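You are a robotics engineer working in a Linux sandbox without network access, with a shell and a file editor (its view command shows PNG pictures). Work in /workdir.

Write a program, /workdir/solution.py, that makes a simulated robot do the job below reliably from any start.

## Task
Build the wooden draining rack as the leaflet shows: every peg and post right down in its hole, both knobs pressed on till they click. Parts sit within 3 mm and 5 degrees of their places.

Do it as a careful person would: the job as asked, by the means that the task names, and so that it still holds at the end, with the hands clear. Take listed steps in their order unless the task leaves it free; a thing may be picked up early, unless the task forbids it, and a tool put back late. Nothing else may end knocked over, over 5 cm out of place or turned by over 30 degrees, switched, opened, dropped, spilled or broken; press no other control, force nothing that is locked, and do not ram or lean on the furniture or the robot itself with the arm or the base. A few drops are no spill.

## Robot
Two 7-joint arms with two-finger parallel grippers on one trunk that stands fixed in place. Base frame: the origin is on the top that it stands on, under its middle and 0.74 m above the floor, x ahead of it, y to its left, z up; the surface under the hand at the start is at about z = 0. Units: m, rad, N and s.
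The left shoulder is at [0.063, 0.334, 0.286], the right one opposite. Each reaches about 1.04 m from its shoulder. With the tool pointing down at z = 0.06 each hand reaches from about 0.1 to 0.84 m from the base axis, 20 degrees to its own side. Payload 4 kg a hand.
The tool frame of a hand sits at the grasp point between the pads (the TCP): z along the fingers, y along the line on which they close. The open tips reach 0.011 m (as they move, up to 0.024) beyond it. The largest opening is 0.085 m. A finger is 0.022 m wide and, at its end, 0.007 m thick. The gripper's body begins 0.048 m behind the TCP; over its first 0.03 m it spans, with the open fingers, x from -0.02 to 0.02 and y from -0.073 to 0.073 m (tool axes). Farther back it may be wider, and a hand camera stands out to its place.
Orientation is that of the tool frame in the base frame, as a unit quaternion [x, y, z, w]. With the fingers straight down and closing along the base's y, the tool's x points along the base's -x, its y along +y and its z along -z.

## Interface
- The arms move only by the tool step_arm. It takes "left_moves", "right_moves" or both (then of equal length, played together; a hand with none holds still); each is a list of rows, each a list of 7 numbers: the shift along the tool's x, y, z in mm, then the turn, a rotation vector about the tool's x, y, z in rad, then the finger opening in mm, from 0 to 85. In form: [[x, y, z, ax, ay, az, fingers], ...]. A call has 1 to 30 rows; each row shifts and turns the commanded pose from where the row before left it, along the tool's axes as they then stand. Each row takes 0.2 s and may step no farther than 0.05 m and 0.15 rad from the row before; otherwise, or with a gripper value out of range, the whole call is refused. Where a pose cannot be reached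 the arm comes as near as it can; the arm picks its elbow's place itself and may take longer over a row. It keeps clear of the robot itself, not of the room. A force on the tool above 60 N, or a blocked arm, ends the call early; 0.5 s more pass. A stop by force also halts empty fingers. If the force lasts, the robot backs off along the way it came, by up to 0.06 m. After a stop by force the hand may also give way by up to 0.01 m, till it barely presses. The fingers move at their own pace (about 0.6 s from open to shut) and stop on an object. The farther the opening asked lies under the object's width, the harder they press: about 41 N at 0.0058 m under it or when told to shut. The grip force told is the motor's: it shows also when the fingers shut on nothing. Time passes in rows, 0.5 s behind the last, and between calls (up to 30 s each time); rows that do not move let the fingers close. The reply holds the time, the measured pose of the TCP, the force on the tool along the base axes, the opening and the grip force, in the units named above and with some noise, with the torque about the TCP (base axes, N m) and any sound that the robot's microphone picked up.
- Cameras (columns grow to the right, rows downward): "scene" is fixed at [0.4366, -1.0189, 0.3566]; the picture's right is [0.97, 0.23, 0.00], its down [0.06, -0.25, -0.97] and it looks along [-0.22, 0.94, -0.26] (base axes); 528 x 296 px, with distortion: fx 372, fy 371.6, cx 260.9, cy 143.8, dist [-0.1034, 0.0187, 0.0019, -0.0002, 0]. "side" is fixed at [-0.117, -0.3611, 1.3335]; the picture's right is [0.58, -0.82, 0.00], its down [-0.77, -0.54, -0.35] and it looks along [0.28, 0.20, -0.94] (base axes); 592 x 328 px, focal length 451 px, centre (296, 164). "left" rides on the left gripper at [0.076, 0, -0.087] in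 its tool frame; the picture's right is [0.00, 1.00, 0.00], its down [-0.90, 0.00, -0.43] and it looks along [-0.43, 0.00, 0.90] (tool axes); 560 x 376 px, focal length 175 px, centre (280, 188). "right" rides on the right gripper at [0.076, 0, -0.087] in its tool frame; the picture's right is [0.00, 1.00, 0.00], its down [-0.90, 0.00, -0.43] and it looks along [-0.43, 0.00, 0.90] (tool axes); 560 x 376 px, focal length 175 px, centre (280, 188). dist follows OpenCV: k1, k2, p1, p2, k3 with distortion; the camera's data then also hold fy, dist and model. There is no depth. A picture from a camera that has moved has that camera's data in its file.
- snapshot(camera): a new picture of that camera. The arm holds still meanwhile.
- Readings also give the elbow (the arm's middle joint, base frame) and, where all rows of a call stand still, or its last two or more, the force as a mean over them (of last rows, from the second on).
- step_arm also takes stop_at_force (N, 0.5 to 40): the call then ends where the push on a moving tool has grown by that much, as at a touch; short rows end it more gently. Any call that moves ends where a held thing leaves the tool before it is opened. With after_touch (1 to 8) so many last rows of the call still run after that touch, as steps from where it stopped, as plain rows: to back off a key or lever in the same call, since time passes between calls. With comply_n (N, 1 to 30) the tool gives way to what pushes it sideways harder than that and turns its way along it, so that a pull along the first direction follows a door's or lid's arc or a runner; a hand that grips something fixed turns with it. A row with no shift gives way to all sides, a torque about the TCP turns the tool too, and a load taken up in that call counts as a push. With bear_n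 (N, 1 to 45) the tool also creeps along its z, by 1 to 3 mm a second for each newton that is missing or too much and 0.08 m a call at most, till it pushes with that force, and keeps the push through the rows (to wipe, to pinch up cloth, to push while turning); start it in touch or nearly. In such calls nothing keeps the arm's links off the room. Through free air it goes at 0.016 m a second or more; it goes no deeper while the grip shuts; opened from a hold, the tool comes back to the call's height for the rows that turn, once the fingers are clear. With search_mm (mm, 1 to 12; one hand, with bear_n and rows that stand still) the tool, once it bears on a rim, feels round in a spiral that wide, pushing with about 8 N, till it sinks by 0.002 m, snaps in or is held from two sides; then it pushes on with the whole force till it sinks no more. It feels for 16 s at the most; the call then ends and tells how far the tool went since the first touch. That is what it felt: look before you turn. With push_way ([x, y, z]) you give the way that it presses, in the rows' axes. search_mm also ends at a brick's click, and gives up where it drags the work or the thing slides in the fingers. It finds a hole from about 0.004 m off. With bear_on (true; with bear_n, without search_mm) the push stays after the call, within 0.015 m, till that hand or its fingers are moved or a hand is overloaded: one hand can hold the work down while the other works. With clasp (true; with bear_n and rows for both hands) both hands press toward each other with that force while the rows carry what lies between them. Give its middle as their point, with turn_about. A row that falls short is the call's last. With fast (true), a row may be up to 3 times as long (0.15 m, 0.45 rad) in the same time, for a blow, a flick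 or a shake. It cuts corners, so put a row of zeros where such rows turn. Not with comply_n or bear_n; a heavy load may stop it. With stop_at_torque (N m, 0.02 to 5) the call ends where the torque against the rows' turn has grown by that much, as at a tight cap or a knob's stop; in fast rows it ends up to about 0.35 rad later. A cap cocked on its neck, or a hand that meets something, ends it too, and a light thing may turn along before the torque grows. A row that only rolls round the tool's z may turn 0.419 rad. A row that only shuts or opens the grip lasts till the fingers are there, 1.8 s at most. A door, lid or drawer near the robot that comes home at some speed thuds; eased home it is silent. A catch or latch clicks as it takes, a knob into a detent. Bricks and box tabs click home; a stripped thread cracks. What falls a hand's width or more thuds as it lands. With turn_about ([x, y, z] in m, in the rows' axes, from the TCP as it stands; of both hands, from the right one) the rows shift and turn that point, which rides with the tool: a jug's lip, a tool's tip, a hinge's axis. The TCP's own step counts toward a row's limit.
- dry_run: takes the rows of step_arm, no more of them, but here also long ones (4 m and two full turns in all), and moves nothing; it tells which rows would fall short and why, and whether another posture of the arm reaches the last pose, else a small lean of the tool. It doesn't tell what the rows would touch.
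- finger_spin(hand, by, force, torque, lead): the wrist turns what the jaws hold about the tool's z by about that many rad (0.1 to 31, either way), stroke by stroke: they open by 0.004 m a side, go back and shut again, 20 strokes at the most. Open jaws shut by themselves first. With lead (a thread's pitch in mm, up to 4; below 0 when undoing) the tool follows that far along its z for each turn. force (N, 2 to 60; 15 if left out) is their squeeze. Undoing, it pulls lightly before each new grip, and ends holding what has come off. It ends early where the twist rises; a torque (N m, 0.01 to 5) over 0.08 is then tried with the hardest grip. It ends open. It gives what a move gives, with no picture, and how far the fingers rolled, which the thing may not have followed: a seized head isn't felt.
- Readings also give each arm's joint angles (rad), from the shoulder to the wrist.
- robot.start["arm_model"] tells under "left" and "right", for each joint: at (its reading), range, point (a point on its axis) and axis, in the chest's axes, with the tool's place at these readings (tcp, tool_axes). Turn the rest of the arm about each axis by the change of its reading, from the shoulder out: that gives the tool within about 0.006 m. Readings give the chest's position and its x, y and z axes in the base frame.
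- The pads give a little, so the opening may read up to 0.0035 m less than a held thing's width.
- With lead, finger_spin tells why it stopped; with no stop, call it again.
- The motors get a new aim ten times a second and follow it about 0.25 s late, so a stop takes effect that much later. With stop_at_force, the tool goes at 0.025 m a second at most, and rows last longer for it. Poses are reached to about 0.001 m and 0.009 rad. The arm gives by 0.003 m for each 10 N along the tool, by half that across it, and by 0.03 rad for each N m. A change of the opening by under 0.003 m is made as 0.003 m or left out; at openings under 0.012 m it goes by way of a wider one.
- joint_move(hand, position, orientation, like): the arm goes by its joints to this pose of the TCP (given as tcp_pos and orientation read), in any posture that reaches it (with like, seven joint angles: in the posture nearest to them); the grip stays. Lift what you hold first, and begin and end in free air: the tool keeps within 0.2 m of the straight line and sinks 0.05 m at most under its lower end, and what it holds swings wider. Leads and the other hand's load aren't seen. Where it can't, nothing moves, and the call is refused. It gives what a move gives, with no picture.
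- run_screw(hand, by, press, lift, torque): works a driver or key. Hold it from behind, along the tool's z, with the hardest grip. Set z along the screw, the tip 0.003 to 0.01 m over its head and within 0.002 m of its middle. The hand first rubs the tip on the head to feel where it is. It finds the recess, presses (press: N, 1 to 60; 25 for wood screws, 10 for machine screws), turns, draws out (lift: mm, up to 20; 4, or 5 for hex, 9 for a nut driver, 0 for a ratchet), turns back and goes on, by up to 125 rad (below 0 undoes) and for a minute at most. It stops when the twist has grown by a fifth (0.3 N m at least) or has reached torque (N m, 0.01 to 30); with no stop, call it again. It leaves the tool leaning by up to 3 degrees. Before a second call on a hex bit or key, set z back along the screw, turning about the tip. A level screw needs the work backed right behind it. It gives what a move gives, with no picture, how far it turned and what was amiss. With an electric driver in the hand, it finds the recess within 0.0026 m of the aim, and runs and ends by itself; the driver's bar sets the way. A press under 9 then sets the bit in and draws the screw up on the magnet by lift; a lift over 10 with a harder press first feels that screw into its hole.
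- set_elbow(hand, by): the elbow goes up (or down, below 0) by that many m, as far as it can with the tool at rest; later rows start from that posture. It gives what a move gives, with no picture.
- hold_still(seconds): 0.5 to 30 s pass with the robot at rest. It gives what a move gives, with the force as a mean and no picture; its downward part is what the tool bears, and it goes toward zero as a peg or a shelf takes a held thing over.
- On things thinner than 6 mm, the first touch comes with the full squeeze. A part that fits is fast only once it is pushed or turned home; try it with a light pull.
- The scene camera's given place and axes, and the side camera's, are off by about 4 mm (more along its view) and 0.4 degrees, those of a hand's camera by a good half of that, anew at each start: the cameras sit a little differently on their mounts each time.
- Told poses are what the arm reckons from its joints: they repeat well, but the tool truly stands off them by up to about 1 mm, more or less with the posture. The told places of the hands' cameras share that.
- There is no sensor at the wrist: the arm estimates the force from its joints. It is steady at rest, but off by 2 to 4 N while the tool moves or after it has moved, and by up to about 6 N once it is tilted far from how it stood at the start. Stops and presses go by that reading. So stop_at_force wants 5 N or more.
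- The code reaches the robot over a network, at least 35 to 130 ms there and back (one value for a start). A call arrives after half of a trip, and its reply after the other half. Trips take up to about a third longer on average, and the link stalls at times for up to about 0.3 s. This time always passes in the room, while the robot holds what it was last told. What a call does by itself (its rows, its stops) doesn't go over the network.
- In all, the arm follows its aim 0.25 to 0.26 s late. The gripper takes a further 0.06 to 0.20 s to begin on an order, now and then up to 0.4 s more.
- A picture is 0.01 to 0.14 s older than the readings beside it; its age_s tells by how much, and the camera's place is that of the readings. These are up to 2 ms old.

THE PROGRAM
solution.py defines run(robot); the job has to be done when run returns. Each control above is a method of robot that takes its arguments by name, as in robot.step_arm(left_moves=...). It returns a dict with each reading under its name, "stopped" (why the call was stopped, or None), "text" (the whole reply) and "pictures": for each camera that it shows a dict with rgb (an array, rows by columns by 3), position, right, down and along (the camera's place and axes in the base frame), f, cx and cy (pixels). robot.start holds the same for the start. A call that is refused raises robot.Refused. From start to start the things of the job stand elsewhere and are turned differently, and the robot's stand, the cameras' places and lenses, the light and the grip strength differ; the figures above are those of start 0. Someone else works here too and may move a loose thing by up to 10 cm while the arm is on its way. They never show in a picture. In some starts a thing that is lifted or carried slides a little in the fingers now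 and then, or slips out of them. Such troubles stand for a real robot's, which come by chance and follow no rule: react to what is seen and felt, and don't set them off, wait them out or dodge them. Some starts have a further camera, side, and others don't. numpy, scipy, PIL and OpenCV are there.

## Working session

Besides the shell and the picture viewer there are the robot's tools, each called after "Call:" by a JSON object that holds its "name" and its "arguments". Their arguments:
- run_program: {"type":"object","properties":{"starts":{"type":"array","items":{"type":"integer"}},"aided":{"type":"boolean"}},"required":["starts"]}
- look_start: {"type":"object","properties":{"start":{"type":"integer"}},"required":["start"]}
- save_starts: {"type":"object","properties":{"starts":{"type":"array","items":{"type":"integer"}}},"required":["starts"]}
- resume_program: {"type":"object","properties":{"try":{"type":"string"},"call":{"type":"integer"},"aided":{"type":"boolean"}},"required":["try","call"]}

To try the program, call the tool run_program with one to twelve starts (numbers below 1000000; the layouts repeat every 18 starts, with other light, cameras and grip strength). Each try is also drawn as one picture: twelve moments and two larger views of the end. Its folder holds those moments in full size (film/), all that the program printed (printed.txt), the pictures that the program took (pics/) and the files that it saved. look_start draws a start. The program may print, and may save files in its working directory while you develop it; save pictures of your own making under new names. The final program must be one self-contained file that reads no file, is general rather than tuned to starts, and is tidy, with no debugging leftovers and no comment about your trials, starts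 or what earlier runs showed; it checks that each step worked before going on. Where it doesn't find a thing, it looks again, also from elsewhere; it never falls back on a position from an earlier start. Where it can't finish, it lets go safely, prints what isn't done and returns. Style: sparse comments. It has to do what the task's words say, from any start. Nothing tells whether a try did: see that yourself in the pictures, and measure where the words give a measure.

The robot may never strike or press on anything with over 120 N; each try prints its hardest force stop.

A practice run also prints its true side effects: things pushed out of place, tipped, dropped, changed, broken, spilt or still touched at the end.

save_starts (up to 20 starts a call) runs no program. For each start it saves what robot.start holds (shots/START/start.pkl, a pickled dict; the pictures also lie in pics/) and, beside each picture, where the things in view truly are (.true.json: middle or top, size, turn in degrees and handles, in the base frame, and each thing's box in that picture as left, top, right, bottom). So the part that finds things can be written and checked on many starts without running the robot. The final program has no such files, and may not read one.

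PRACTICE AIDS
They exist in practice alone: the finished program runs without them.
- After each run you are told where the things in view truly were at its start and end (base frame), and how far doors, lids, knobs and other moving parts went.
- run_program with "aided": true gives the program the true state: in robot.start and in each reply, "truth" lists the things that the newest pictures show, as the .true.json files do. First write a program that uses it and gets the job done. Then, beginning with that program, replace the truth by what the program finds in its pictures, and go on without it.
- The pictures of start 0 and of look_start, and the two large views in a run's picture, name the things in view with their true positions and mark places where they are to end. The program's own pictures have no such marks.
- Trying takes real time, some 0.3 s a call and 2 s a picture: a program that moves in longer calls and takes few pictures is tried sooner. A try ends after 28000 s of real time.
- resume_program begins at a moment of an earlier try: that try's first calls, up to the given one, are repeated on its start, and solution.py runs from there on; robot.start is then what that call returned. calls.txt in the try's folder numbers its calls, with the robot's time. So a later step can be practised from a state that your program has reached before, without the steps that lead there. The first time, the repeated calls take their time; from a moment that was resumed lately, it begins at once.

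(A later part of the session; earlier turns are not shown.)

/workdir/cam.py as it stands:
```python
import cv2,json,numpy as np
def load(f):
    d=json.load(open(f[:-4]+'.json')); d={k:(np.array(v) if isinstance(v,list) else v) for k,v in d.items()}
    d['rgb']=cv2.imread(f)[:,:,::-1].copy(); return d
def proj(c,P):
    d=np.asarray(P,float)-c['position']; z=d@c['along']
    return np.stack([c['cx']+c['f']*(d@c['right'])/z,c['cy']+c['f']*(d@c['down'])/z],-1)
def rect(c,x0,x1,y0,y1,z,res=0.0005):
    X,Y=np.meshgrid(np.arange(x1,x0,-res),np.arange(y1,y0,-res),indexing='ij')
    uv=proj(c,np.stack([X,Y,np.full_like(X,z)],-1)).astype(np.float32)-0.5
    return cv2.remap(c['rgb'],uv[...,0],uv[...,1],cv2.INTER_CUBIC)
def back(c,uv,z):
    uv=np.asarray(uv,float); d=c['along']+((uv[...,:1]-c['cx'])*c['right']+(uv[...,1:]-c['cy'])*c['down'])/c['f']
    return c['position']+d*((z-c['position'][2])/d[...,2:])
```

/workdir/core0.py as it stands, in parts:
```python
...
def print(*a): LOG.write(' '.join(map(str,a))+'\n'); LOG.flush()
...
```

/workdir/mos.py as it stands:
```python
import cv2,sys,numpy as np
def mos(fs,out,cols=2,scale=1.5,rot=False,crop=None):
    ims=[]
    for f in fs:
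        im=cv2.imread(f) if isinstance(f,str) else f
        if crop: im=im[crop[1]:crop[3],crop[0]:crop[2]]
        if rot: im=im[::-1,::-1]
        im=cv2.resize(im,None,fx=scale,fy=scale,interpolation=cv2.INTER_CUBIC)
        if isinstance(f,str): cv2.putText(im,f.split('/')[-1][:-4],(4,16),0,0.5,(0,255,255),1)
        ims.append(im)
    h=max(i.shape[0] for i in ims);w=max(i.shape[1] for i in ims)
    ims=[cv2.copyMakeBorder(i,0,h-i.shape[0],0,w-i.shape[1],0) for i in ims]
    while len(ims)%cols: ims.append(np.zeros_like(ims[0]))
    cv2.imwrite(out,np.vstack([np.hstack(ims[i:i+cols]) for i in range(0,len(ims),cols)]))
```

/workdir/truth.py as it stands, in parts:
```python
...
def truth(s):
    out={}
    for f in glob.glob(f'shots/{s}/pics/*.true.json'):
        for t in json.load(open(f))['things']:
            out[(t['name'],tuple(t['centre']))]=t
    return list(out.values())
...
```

Call:
{"name": "run_program", "arguments": {"starts": [18,19,23,25,26,30,35,45], "aided": true}}

```text
start 18: the program ran to its end; ended at 76 s after 41 calls; force stops 0; side effects: none; picture: runs/007_start18/film.png
truly, at the start (base frame, m): rack base middle [0.276, -0.2, 0.015], turned -68.0 degrees; plate peg middle [0.143, 0.074, 0.056], turned -106.0 degrees; plate peg middle [0.155, 0.118, 0.056], turned -106.0 degrees; plate peg middle [0.186, 0.062, 0.056], turned -106.0 degrees; plate peg middle [0.198, 0.106, 0.056], turned -106.0 degrees; plate peg middle [0.23, 0.05, 0.056], turned -106.0 degrees; plate peg middle [0.242, 0.094, 0.056], turned -106.0 degrees; plate peg middle [0.273, 0.038, 0.056], turned -106.0 degrees; plate peg middle [0.285, 0.082, 0.056], turned -106.0 degrees; rail post middle [0.316, 0.026, 0.089], turned -106.0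 degrees; rail post middle [0.329, 0.07, 0.089], turned -106.0 degrees; cloth rail middle [0.446, -0.182, 0.007], turned 85.0 degrees; cutlery pot middle [0.342, -0.429, 0.048], turned -92.0 degrees; rail knob middle [0.132, -0.431, 0.013], turned -11.0 degrees; rail knob middle [0.13, -0.506, 0.013], turned -84.0 degrees; rack leaflet middle [0.588, -0.194, 0.133], turned -91.0 degrees
truly, at the end (base frame, m): rack base middle [0.276, -0.2, 0.015], turned -68.0 degrees; plate peg middle [0.143, 0.074, 0.056], turned -106.0 degrees; plate peg middle [0.155, 0.118, 0.056], turned -106.0 degrees; plate peg middle [0.186, 0.062, 0.056], turned -106.0 degrees; plate peg middle [0.198, 0.106, 0.056], turned -106.0 degrees; plate peg middle [0.23, 0.05, 0.056], turned -106.0 degrees; plate peg middle [0.242, 0.094, 0.056], turned -106.0 degrees; plate peg middle [0.273, 0.038, 0.056], turned -106.0 degrees; plate peg middle [0.285, 0.082, 0.056], turned -106.0 degrees; rail post middle [0.316, 0.026, 0.089], turned -106.0 degrees; rail post middle [0.329, 0.07, 0.089], turned -106.0 degrees; cloth rail middle [0.446, -0.182, 0.007], turned 85.0 degrees; cutlery pot middle [0.342, -0.429, 0.048], turned -92.0 degrees; rail knob middle [0.132, -0.431, 0.013], turned -11.0 degrees; rail knob middle [0.13, -0.506, 0.013], turned -84.0 degrees; swivel spout middle [0.361, -0.59, 0.057], turned 180.0 degrees
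truly, parts that move: white pizza box right lid wing turns from 90 (shut) to 0 (open) degrees: 0 at the start, 0 to 0 on the way, 0 at the end; white pizza box lid flap turns from 90 (shut) to 0 (open) degrees: 0 at the start, 0 to 0 on the way, 0 at the end

start 19: the program ran to its end; ended at 77 s after 41 calls; force stops 0; side effects: none; picture: runs/007_start19/film.png
truly, at the start (base frame, m): rack base middle [0.323, -0.09, 0.015], turned -90.0 degrees; plate peg middle [0.233, 0.148, 0.056], turned -69.0 degrees; plate peg middle [0.217, 0.19, 0.056], turned -69.0 degrees; plate peg middle [0.275, 0.164, 0.056], turned -69.0 degrees; plate peg middle [0.259, 0.206, 0.056], turned -69.0 degrees; plate peg middle [0.317, 0.18, 0.056], turned -69.0 degrees; plate peg middle [0.301, 0.222, 0.056], turned -69.0 degrees; plate peg middle [0.359, 0.196, 0.056], turned -69.0 degrees; plate peg middle [0.343, 0.238, 0.056], turned -69.0 degrees; rail post middle [0.402, 0.212, 0.089], turned -69.0 degrees; rail post middle [0.385, 0.254, 0.089], turned -69.0 degrees; cloth rail middle [0.127, -0.064, 0.007], turned -99.0 degrees; cutlery pot middle [0.407, -0.29, 0.048], turned -175.0 degrees; rail knob middle [0.215, -0.272, 0.013], turned 31.0 degrees; rail knob middle [0.207, -0.394, 0.013], turned 158.0 degrees; rack leaflet middle [0.599, -0.065, 0.133], turned -89.0 degrees
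truly, at the end (base frame, m): rack base middle [0.323, -0.09, 0.015], turned -90.0 degrees; plate peg middle [0.233, 0.148, 0.056], turned -69.0 degrees; plate peg middle [0.217, 0.19, 0.056], turned -69.0 degrees; plate peg middle [0.275, 0.164, 0.056], turned -69.0 degrees; plate peg middle [0.259, 0.206, 0.056], turned -69.0 degrees; plate peg middle [0.317, 0.18, 0.056], turned -69.0 degrees; plate peg middle [0.301, 0.222, 0.056], turned -69.0 degrees; plate peg middle [0.359, 0.196, 0.056], turned -69.0 degrees; plate peg middle [0.343, 0.238, 0.056], turned -69.0 degrees; rail post middle [0.402, 0.212, 0.089], turned -69.0 degrees; rail post middle [0.385, 0.254, 0.089], turned -69.0 degrees; cloth rail middle [0.127, -0.064, 0.007], turned -99.0 degrees; cutlery pot middle [0.407, -0.29, 0.048], turned -175.0 degrees; rail knob middle [0.215, -0.272, 0.013], turned 31.0 degrees; rail knob middle [0.207, -0.394, 0.013], turned 158.0 degrees; base seal middle [0.288, -0.58, 0.023], turned -90.0 degrees
truly, parts that move: white pizza box right lid wing turns from 90 (shut) to 0 (open) degrees: 0 at the start, 0 to 0 on the way, 0 at the end

start 23: the program ran to its end; ended at 72 s after 41 calls; force stops 0; side effects: none; picture: runs/007_start23/film.png
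truly, at the start (base frame, m): rack base middle [0.203, -0.006, 0.015], turned -90.0 degrees; plate peg middle [0.129, 0.218, 0.056], turned -96.0 degrees; plate peg middle [0.134, 0.263, 0.056], turned -96.0 degrees; plate peg middle [0.174, 0.213, 0.056], turned -96.0 degrees; plate peg middle [0.179, 0.258, 0.056], turned -96.0 degrees; plate peg middle [0.219, 0.209, 0.056], turned -96.0 degrees; plate peg middle [0.223, 0.253, 0.056], turned -96.0 degrees; plate peg middle [0.264, 0.204, 0.056], turned -96.0 degrees; plate peg middle [0.268, 0.249, 0.056], turned -96.0 degrees; rail post middle [0.308, 0.199, 0.089], turned -96.0 degrees; rail post middle [0.313, 0.244, 0.089], turned -96.0 degrees; cloth rail middle [0.368, -0.065, 0.007], turned 84.0 degrees; cutlery pot middle [0.019, -0.094, 0.048], turned 105.0 degrees; rail knob middle [0.237, -0.241, 0.013], turned 124.0 degrees; rail knob middle [0.018, -0.241, 0.013], turned -47.0 degrees; rack leaflet middle [0.537, 0.01, 0.133], turned -90.0 degrees
truly, at the end (base frame, m): rack base middle [0.203, -0.006, 0.015], turned -90.0 degrees; plate peg middle [0.129, 0.218, 0.056], turned -96.0 degrees; plate peg middle [0.134, 0.263, 0.056], turned -96.0 degrees; plate peg middle [0.174, 0.213, 0.056], turned -96.0 degrees; plate peg middle [0.179, 0.258, 0.056], turned -96.0 degrees; plate peg middle [0.219, 0.209, 0.056], turned -96.0 degrees; plate peg middle [0.223, 0.253, 0.056], turned -96.0 degrees; plate peg middle [0.264, 0.204, 0.056], turned -96.0 degrees; plate peg middle [0.268, 0.249, 0.056], turned -96.0 degrees; rail post middle [0.308, 0.199, 0.089], turned -96.0 degrees; rail post middle [0.313, 0.244, 0.089], turned -96.0 degrees; cloth rail middle [0.368, -0.065, 0.007], turned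 84.0 degrees; cutlery pot middle [0.019, -0.094, 0.048], turned 105.0 degrees; rail knob middle [0.237, -0.241, 0.013], turned 124.0 degrees; rail knob middle [0.018, -0.241, 0.013], turned -47.0 degrees; tap cartridge middle [0.258, -0.765, 0.034], turned -90.0 degrees
truly, parts that move: white pizza box lid flap turns from 90 (shut) to 0 (open) degrees: 0 at the start, 0 to 0 on the way, 0 at the end

start 25: the program ran to its end; ended at 79 s after 41 calls; force stops 0; side effects: none; picture: runs/007_start25/film.png
truly, at the start (base frame, m): rack base middle [0.142, -0.168, 0.015], turned 8.0 degrees; plate peg middle [0.173, 0.084, 0.056], turned -129.0 degrees; plate peg middle [0.202, 0.119, 0.056], turned -129.0 degrees; plate peg middle [0.208, 0.056, 0.056], turned -129.0 degrees; plate peg middle [0.236, 0.091, 0.056], turned -129.0 degrees; plate peg middle [0.243, 0.028, 0.056], turned -129.0 degrees; plate peg middle [0.271, 0.063, 0.056], turned -129.0 degrees; plate peg middle [0.278, 0.0, 0.056], turned -129.0 degrees; plate peg middle [0.306, 0.035, 0.056], turned -129.0 degrees; rail post middle [0.313, -0.029, 0.089], turned -129.0 degrees; rail post middle [0.341, 0.006, 0.089], turned -129.0 degrees; cloth rail middle [0.392, -0.242, 0.007], turned -83.0 degrees; cutlery pot middle [0.291, -0.407, 0.048], turned 179.0 degrees; rail knob middle [0.163, -0.293, 0.013], turned -88.0 degrees; rail knob middle [0.073, -0.42, 0.013], turned -2.0 degrees; swivel spout middle [0.312, -0.54, 0.057], turned -180.0 degrees
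truly, at the end (base frame, m): rack base middle [0.142, -0.168, 0.015], turned 8.0 degrees; plate peg middle [0.173, 0.084, 0.056], turned -129.0 degrees; plate peg middle [0.202, 0.119, 0.056], turned -129.0 degrees; plate peg middle [0.208, 0.056, 0.056], turned -129.0 degrees; plate peg middle [0.236, 0.091, 0.056], turned -129.0 degrees; plate peg middle [0.243, 0.028, 0.056], turned -129.0 degrees; plate peg middle [0.271, 0.063, 0.056], turned -129.0 degrees; plate peg middle [0.278, 0.0, 0.056], turned -129.0 degrees; plate peg middle [0.306, 0.035, 0.056], turned -129.0 degrees; rail post middle [0.313, -0.029, 0.089], turned -129.0 degrees; rail post middle [0.341, 0.006, 0.089], turned -129.0 degrees; cloth rail middle [0.392, -0.242, 0.007], turned -83.0 degrees; cutlery pot middle [0.291, -0.407, 0.048], turned 179.0 degrees; rail knob middle [0.163, -0.293, 0.013], turned -88.0 degrees; rail knob middle [0.073, -0.42, 0.013], turned -2.0 degrees; swivel spout middle [0.312, -0.54, 0.057], turned -180.0 degrees
truly, parts that move: white pizza box right lid wing turns from 90 (shut) to 0 (open) degrees: 0 at the start, 0 to 0 on the way, 0 at the end

start 26: the program ran to its end; ended at 78 s after 41 calls; force stops 0; side effects: none; picture: runs/007_start26/film.png
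truly, at the start (base frame, m): rack base middle [0.253, -0.07, 0.015], turned -41.0 degrees; plate peg middle [0.221, 0.131, 0.056], turned -65.0 degrees; plate peg middle [0.202, 0.172, 0.056], turned -65.0 degrees; plate peg middle [0.262, 0.15, 0.056], turned -65.0 degrees; plate peg middle [0.243, 0.191, 0.056], turned -65.0 degrees; plate peg middle [0.303, 0.169, 0.056], turned -65.0 degrees; plate peg middle [0.284, 0.21, 0.056], turned -65.0 degrees; plate peg middle [0.344, 0.188, 0.056], turned -65.0 degrees; plate peg middle [0.325, 0.229, 0.056], turned -65.0 degrees; rail post middle [0.384, 0.207, 0.089], turned -65.0 degrees; rail post middle [0.365, 0.247, 0.089], turned -65.0 degrees; cloth rail middle [0.473, -0.236, 0.007], turned 87.0 degrees; cutlery pot middle [0.377, -0.285, 0.048], turned 72.0 degrees; rail knob middle [0.306, -0.289, 0.013], turned -45.0 degrees; rail knob middle [0.386, -0.397, 0.013], turned 158.0 degrees; rack leaflet middle [0.623, -0.116, 0.133], turned -89.0 degrees
truly, at the end (base frame, m): rack base middle [0.253, -0.07, 0.015], turned -41.0 degrees; plate peg middle [0.221, 0.131, 0.056], turned -65.0 degrees; plate peg middle [0.202, 0.172, 0.056], turned -65.0 degrees; plate peg middle [0.262, 0.15, 0.056], turned -65.0 degrees; plate peg middle [0.243, 0.191, 0.056], turned -65.0 degrees; plate peg middle [0.303, 0.169, 0.056], turned -65.0 degrees; plate peg middle [0.284, 0.21, 0.056], turned -65.0 degrees; plate peg middle [0.344, 0.188, 0.056], turned -65.0 degrees; plate peg middle [0.325, 0.229, 0.056], turned -65.0 degrees; rail post middle [0.384, 0.207, 0.089], turned -65.0 degrees; rail post middle [0.365, 0.247, 0.089], turned -65.0 degrees; cloth rail middle [0.473, -0.236, 0.007], turned 87.0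 degrees; cutlery pot middle [0.377, -0.285, 0.048], turned 72.0 degrees; rail knob middle [0.306, -0.289, 0.013], turned -45.0 degrees; rail knob middle [0.386, -0.397, 0.013], turned 158.0 degrees; base seal middle [0.288, -0.58, 0.023], turned -90.0 degrees
truly, parts that move: white pizza box right lid wing turns from 90 (shut) to 0 (open) degrees: 0 at the start, 0 to 0 on the way, 0 at the end

start 30: the program ran to its end; ended at 77 s after 41 calls; force stops 0; side effects: none; picture: runs/007_start30/film.png
truly, at the start (base frame, m): rack base middle [0.246, 0.111, 0.015], turned 87.0 degrees; plate peg middle [0.18, 0.361, 0.056], turned -95.0 degrees; plate peg middle [0.183, 0.406, 0.056], turned -95.0 degrees; plate peg middle [0.224, 0.357, 0.056], turned -95.0 degrees; plate peg middle [0.228, 0.402, 0.056], turned -95.0 degrees; plate peg middle [0.269, 0.353, 0.056], turned -95.0 degrees; plate peg middle [0.273, 0.398, 0.056], turned -95.0 degrees; plate peg middle [0.314, 0.35, 0.056], turned -95.0 degrees; plate peg middle [0.318, 0.395, 0.056], turned -95.0 degrees; rail post middle [0.359, 0.346, 0.089], turned -95.0 degrees; rail post middle [0.363, 0.391, 0.089], turned -95.0 degrees; cloth rail middle [0.388, 0.155, 0.007], turned -91.0 degrees; cutlery pot middle [0.113, -0.102, 0.048], turned 136.0 degrees; rail knob middle [0.36, -0.136, 0.013], turned 40.0 degrees; rail knob middle [0.268, -0.204, 0.013], turned -104.0 degrees; rack leaflet middle [0.591, 0.18, 0.133], turned -91.0 degrees
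truly, at the end (base frame, m): rack base middle [0.246, 0.111, 0.015], turned 87.0 degrees; plate peg middle [0.18, 0.361, 0.056], turned -95.0 degrees; plate peg middle [0.183, 0.406, 0.056], turned -95.0 degrees; plate peg middle [0.224, 0.357, 0.056], turned -95.0 degrees; plate peg middle [0.228, 0.402, 0.056], turned -95.0 degrees; plate peg middle [0.269, 0.353, 0.056], turned -95.0 degrees; plate peg middle [0.273, 0.398, 0.056], turned -95.0 degrees; plate peg middle [0.314, 0.35, 0.056], turned -95.0 degrees; plate peg middle [0.318, 0.395, 0.056], turned -95.0 degrees; rail post middle [0.359, 0.346, 0.089], turned -95.0 degrees; rail post middle [0.363, 0.391, 0.089], turned -95.0 degrees; cloth rail middle [0.388, 0.155, 0.007], turned -91.0 degrees; cutlery pot middle [0.113, -0.102, 0.048], turned 136.0 degrees; rail knob middle [0.36, -0.136, 0.013], turned 40.0 degrees; rail knob middle [0.268, -0.204, 0.013], turned -104.0 degrees; plinth ring middle [0.273, -0.665, 0.007], turned -90.0 degrees

start 35: the program ran to its end; ended at 78 s after 41 calls; force stops 0; side effects: none; picture: runs/007_start35/film.png
truly, at the start (base frame, m): rack base middle [0.238, 0.025, 0.015], turned 122.0 degrees; plate peg middle [0.18, 0.233, 0.056], turned -90.0 degrees; plate peg middle [0.181, 0.278, 0.056], turned -90.0 degrees; plate peg middle [0.225, 0.232, 0.056], turned -90.0 degrees; plate peg middle [0.226, 0.277, 0.056], turned -90.0 degrees; plate peg middle [0.27, 0.232, 0.056], turned -90.0 degrees; plate peg middle [0.271, 0.277, 0.056], turned -90.0 degrees; plate peg middle [0.315, 0.232, 0.056], turned -90.0 degrees; plate peg middle [0.316, 0.277, 0.056], turned -90.0 degrees; rail post middle [0.36, 0.231, 0.089],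 turned -90.0 degrees; rail post middle [0.361, 0.276, 0.089], turned -90.0 degrees; cloth rail middle [0.422, 0.029, 0.007], turned 86.0 degrees; cutlery pot middle [0.448, -0.301, 0.048], turned 78.0 degrees; rail knob middle [0.355, -0.21, 0.013], turned -92.0 degrees; rail knob middle [0.265, -0.181, 0.013], turned -175.0 degrees; rack leaflet middle [0.605, 0.02, 0.133], turned -88.0 degrees
truly, at the end (base frame, m): rack base middle [0.238, 0.025, 0.015], turned 122.0 degrees; plate peg middle [0.18, 0.233, 0.056], turned -90.0 degrees; plate peg middle [0.181, 0.278, 0.056], turned -90.0 degrees; plate peg middle [0.225, 0.232, 0.056], turned -90.0 degrees; plate peg middle [0.226, 0.277, 0.056], turned -90.0 degrees; plate peg middle [0.27, 0.232, 0.056], turned -90.0 degrees; plate peg middle [0.271, 0.277, 0.056], turned -90.0 degrees; plate peg middle [0.315, 0.232, 0.056], turned -90.0 degrees; plate peg middle [0.316, 0.277, 0.056], turned -90.0 degrees; rail post middle [0.36, 0.231, 0.089], turned -90.0 degrees; rail post middle [0.361, 0.276, 0.089], turned -90.0 degrees; cloth rail middle [0.422, 0.029, 0.007], turned 86.0 degrees; cutlery pot middle [0.448, -0.301, 0.048], turned 78.0 degrees; rail knob middle [0.355, -0.21, 0.013], turned -92.0 degrees; rail knob middle [0.265, -0.181, 0.013], turned -175.0 degrees; plinth ring middle [0.273, -0.765, 0.007], turned -90.0 degrees

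start 45: the program ran to its end; ended at 79 s after 41 calls; force stops 0; side effects: none; picture: runs/007_start45/film.png
truly, at the start (base frame, m): rack base middle [0.202, -0.075, 0.015], turned -88.0 degrees; plate peg middle [0.279, 0.228, 0.056], turned -123.0 degrees; plate peg middle [0.303, 0.266, 0.056], turned -123.0 degrees; plate peg middle [0.317, 0.204, 0.056], turned -123.0 degrees; plate peg middle [0.341, 0.242, 0.056], turned -123.0 degrees; plate peg middle [0.355, 0.179, 0.056], turned -123.0 degrees; plate peg middle [0.379, 0.217, 0.056], turned -123.0 degrees; plate peg middle [0.392, 0.155, 0.056], turned -123.0 degrees; plate peg middle [0.417, 0.193, 0.056], turned -123.0 degrees; rail post middle [0.43, 0.131, 0.089], turned -123.0 degrees; rail post middle [0.455, 0.168, 0.089], turned -123.0 degrees; cloth rail middle [0.416, -0.105, 0.007], turned -128.0 degrees; cutlery pot middle [0.341, -0.341, 0.048], turned -5.0 degrees; rail knob middle [0.201, -0.288, 0.013], turned -114.0 degrees; rail knob middle [0.334, -0.261, 0.013], turned -98.0 degrees; rack leaflet middle [0.637, -0.09, 0.133], turned -90.0 degrees
truly, at the end (base frame, m): rack base middle [0.202, -0.075, 0.015], turned -88.0 degrees; plate peg middle [0.279, 0.228, 0.056], turned -123.0 degrees; plate peg middle [0.303, 0.266, 0.056], turned -123.0 degrees; plate peg middle [0.317, 0.204, 0.056], turned -123.0 degrees; plate peg middle [0.341, 0.242, 0.056], turned -123.0 degrees; plate peg middle [0.355, 0.179, 0.056], turned -123.0 degrees; plate peg middle [0.379, 0.217, 0.056], turned -123.0 degrees; plate peg middle [0.392, 0.155, 0.056], turned -123.0 degrees; plate peg middle [0.417, 0.193, 0.056], turned -123.0 degrees; rail post middle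 [0.43, 0.131, 0.089], turned -123.0 degrees; rail post middle [0.455, 0.168, 0.089], turned -123.0 degrees; cloth rail middle [0.416, -0.105, 0.007], turned -128.0 degrees; cutlery pot middle [0.341, -0.341, 0.048], turned -5.0 degrees; rail knob middle [0.201, -0.288, 0.013], turned -114.0 degrees; rail knob middle [0.334, -0.261, 0.013], turned -98.0 degrees; base seal middle [0.288, -0.58, 0.023], turned -90.0 degrees
truly, parts that move: white pizza box right lid wing turns from 90 (shut) to 0 (open) degrees: 0 at the start, 0 to 0 on the way, 0 at the end; white pizza box lid flap turns from 90 (shut) to 0 (open) degrees: 0 at the start, 0 to 0 on the way, 0 at the end
```

```bash
cd /workdir; ls runs runs/*_start45; grep -h "   \[" runs/007*/log.txt | sort | uniq -c
```

```text
runs:
002_start5
003_start5
004_start5
006_start18
006_start23
006_start25
006_start30
007_start18
007_start19
007_start23
007_start25
007_start26
007_start30
007_start35
007_start45

runs/007_start45:
calls.txt
film
film.png
log.txt
pics
printed.txt
solution.py
truth.pkl
```

```bash
cd /workdir; python3 -c "
from mos import *
import glob
fs=sorted(glob.glob('runs/007_start25/pics/*t.png'))[2:]
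mos(fs[:12],'viz/a.png',3,1.0)
fs=[sorted(glob.glob(d+'/pics/*t.png'))[k] for d in sorted(glob.glob('runs/007*')) for k in (3,)]+[sorted(glob.glob(d+'/pics/*t.png'))[10] for d in sorted(glob.glob('runs/007*'))[:4]]
mos(fs,'viz/b.png',3,1.0)
"
```

```text
(no output)
```

View /workdir/viz/a.png

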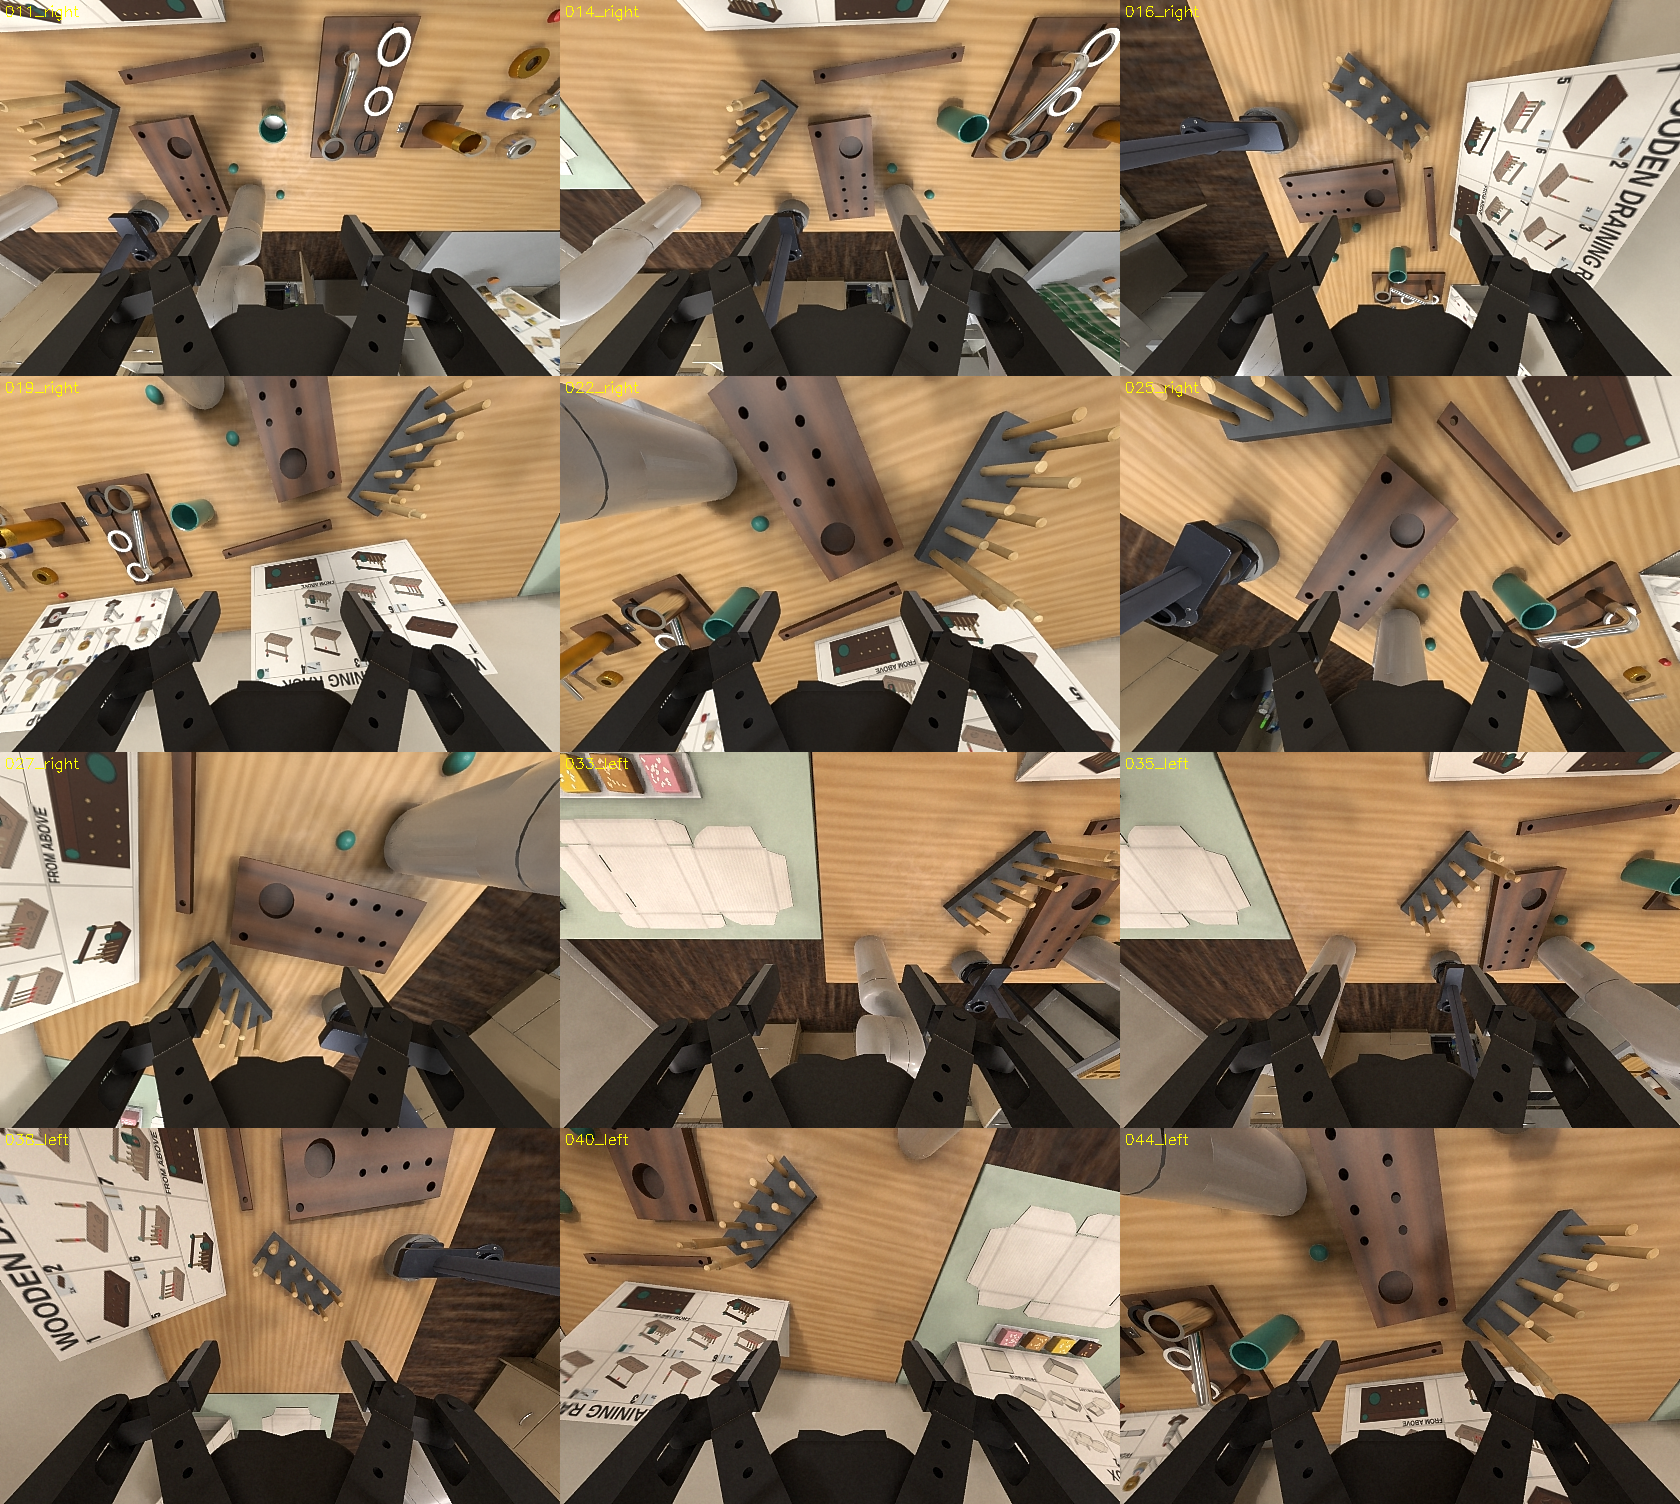

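View /workdir/viz/b.png

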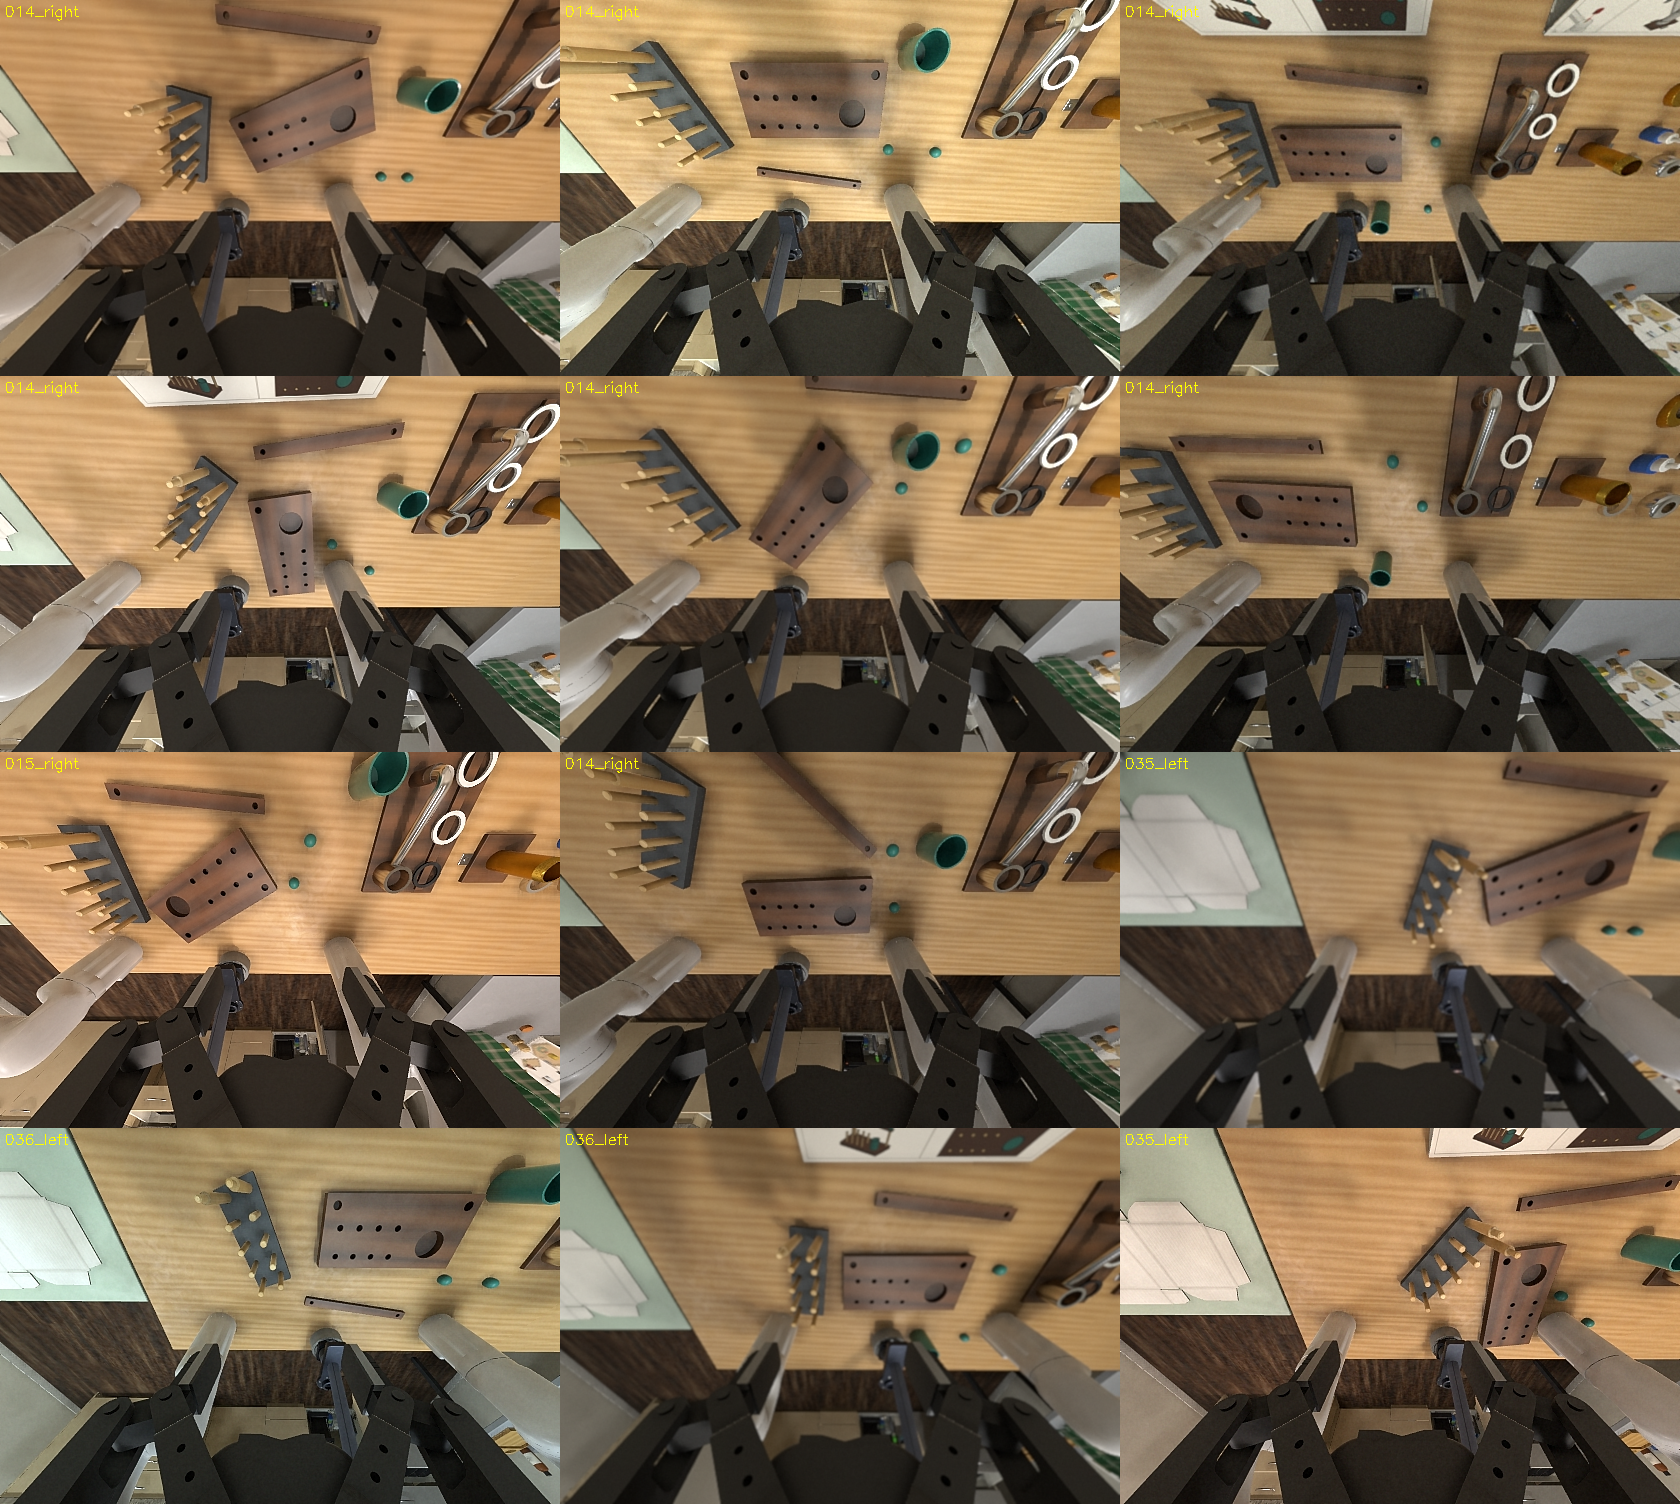

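```bash
cd /workdir; cat > stats.py <<'E'
from cam import *
import glob,pickle
rng=np.random.default_rng(0)
out={}
for d in sorted(glob.glob('runs/007*')):
    from truth import truth
    s=int(d.split('start')[1]); T=truth(s%18)
    N={}
    for t in T: N.setdefault(t['name'],[]).append(t)
    def local(t,uv,z):
        a=np.radians(t['yaw']);R=np.array([[np.cos(a),-np.sin(a)],[np.sin(a),np.cos(a)]])
        return np.c_[uv@R.T+t['centre'][:2],np.full(len(uv),z)]
    fs=sorted(glob.glob(d+'/pics/*t.png'))[2:]
    for f in fs:
        c=load(f); im=cv2.GaussianBlur(c['rgb'].astype(np.float32),(0,0),0.8)
        L=np.log(im+6); F=np.stack([L.mean(2),L[...,0]-L[...,1],L[...,1]-L[...,2]],-1)
        m=(F[:215,:,1]>0.08)&(F[:215,:,2]>0.28); 
        v=F[:215][m]; v=v[v[:,0]>np.percentile(v[:,0],30)]; ref=np.median(v,0)
        out.setdefault('ref',[]).append(ref[None])
        def get(name,P):
            uv=proj(c,P).astype(int); ok=(uv[:,0]>0)&(uv[:,0]<559)&(uv[:,1]>0)&(uv[:,1]<210)
            out.setdefault(name,[]).append(F[uv[ok,1],uv[ok,0]]-ref)
        get('base',local(N['rack base'][0],rng.uniform(-1,1,(200,2))*[0.14,0.06],0.03))
        get('rail',local(N['cloth rail'][0],rng.uniform(-1,1,(100,2))*[0.11,0.004],0.014))
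        pc=np.mean([t['centre'] for t in N['plate peg']+N['rail post']],0)
        get('holder',local({'yaw':N['plate peg'][0]['yaw'],'centre':pc},rng.uniform(-1,1,(100,2))*[0.035,0.10],0.024))
        get('knob',np.array([t['centre'] for t in N['rail knob']]))
        get('pot',np.array([t['centre'] for t in N['cutlery pot']]))
        get('pegtop',np.array([t['centre'] for t in N['plate peg']])+[0,0,0.0475])
        get('pegside',np.array([t['centre'] for t in N['plate peg']])+[0,0,0.01])
        a=rng.uniform(0,6.3,100)
        for k in N['rail knob']: get('table',local(k,np.c_[np.cos(a),np.sin(a)]*0.032,0))
        out.setdefault('finger',[]).append(F[335:370:5,240:320:10].reshape(-1,3)-ref)
for k,v in out.items():
    v=np.vstack(v); print(k,len(v))
    for i,n in enumerate('lab'): print('   ',n,np.percentile(v[:,i],[1,5,25,50,75,95,99]).round(2))
E
python3 stats.py
```

```text
ref 112
    l [4.75 4.79 4.86 4.92 5.03 5.13 5.2 ]
    a [0.13 0.14 0.21 0.22 0.27 0.28 0.28]
    b [0.32 0.33 0.35 0.38 0.39 0.41 0.42]
base 20951
    l [-1.89 -1.03 -0.6  -0.44 -0.3  -0.14 -0.08]
    a [-0.12 -0.08 -0.03  0.02  0.06  0.1   0.2 ]
    b [-0.31 -0.28 -0.24 -0.2  -0.15 -0.1  -0.03]
rail 8501
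    l [-0.91 -0.82 -0.66 -0.56 -0.48 -0.25 -0.13]
    a [-0.07 -0.03  0.03  0.06  0.08  0.11  0.13]
    b [-0.28 -0.24 -0.18 -0.15 -0.11 -0.08 -0.05]
holder 7086
    l [-0.96 -0.83 -0.65 -0.55 -0.46 -0.14  0.15]
    a [-0.25 -0.25 -0.23 -0.2  -0.05  0.03  0.06]
    b [-0.39 -0.38 -0.36 -0.32 -0.09  0.07  0.14]
knob 127
    l [-1.46 -0.78 -0.52 -0.36 -0.21 -0.09 -0.02]
    a [-1.17 -0.88 -0.8  -0.77 -0.72 -0.61 -0.21]
    b [-0.31 -0.3  -0.29 -0.27 -0.25 -0.18 -0.16]
pot 46
    l [-2.22 -1.77 -0.91 -0.77 -0.71 -0.63  0.4 ]
    a [-1.19 -0.99 -0.74 -0.6  -0.51 -0.39 -0.24]
    b [-0.37 -0.33 -0.27 -0.17 -0.11 -0.06 -0.04]
pegtop 471
    l [-0.39 -0.14  0.06  0.15  0.23  0.32  0.36]
    a [-0.13 -0.1  -0.07 -0.05 -0.03 -0.01  0.03]
    b [-0.18 -0.13 -0.09 -0.05 -0.02  0.04  0.1 ]
pegside 531
    l [-0.68 -0.63 -0.46 -0.32 -0.18  0.02  0.25]
    a [-0.1  -0.06 -0.02  0.01  0.04  0.08  0.1 ]
    b [-0.15 -0.1  -0.    0.04  0.1   0.17  0.21]
table 13346
    l [-0.88 -0.59 -0.2  -0.04  0.07  0.16  0.21]
    a [-0.75 -0.12 -0.02 -0.    0.01  0.04  0.06]
    b [-0.25 -0.15 -0.05 -0.01  0.02  0.06  0.09]
finger 6272
    l [-1.76 -1.64 -1.47 -1.37 -1.3  -1.23 -1.2 ]
    a [-0.18 -0.16 -0.14 -0.13 -0.1  -0.07 -0.05]
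    b [-0.31 -0.28 -0.24 -0.22 -0.19 -0.14 -0.11]
```

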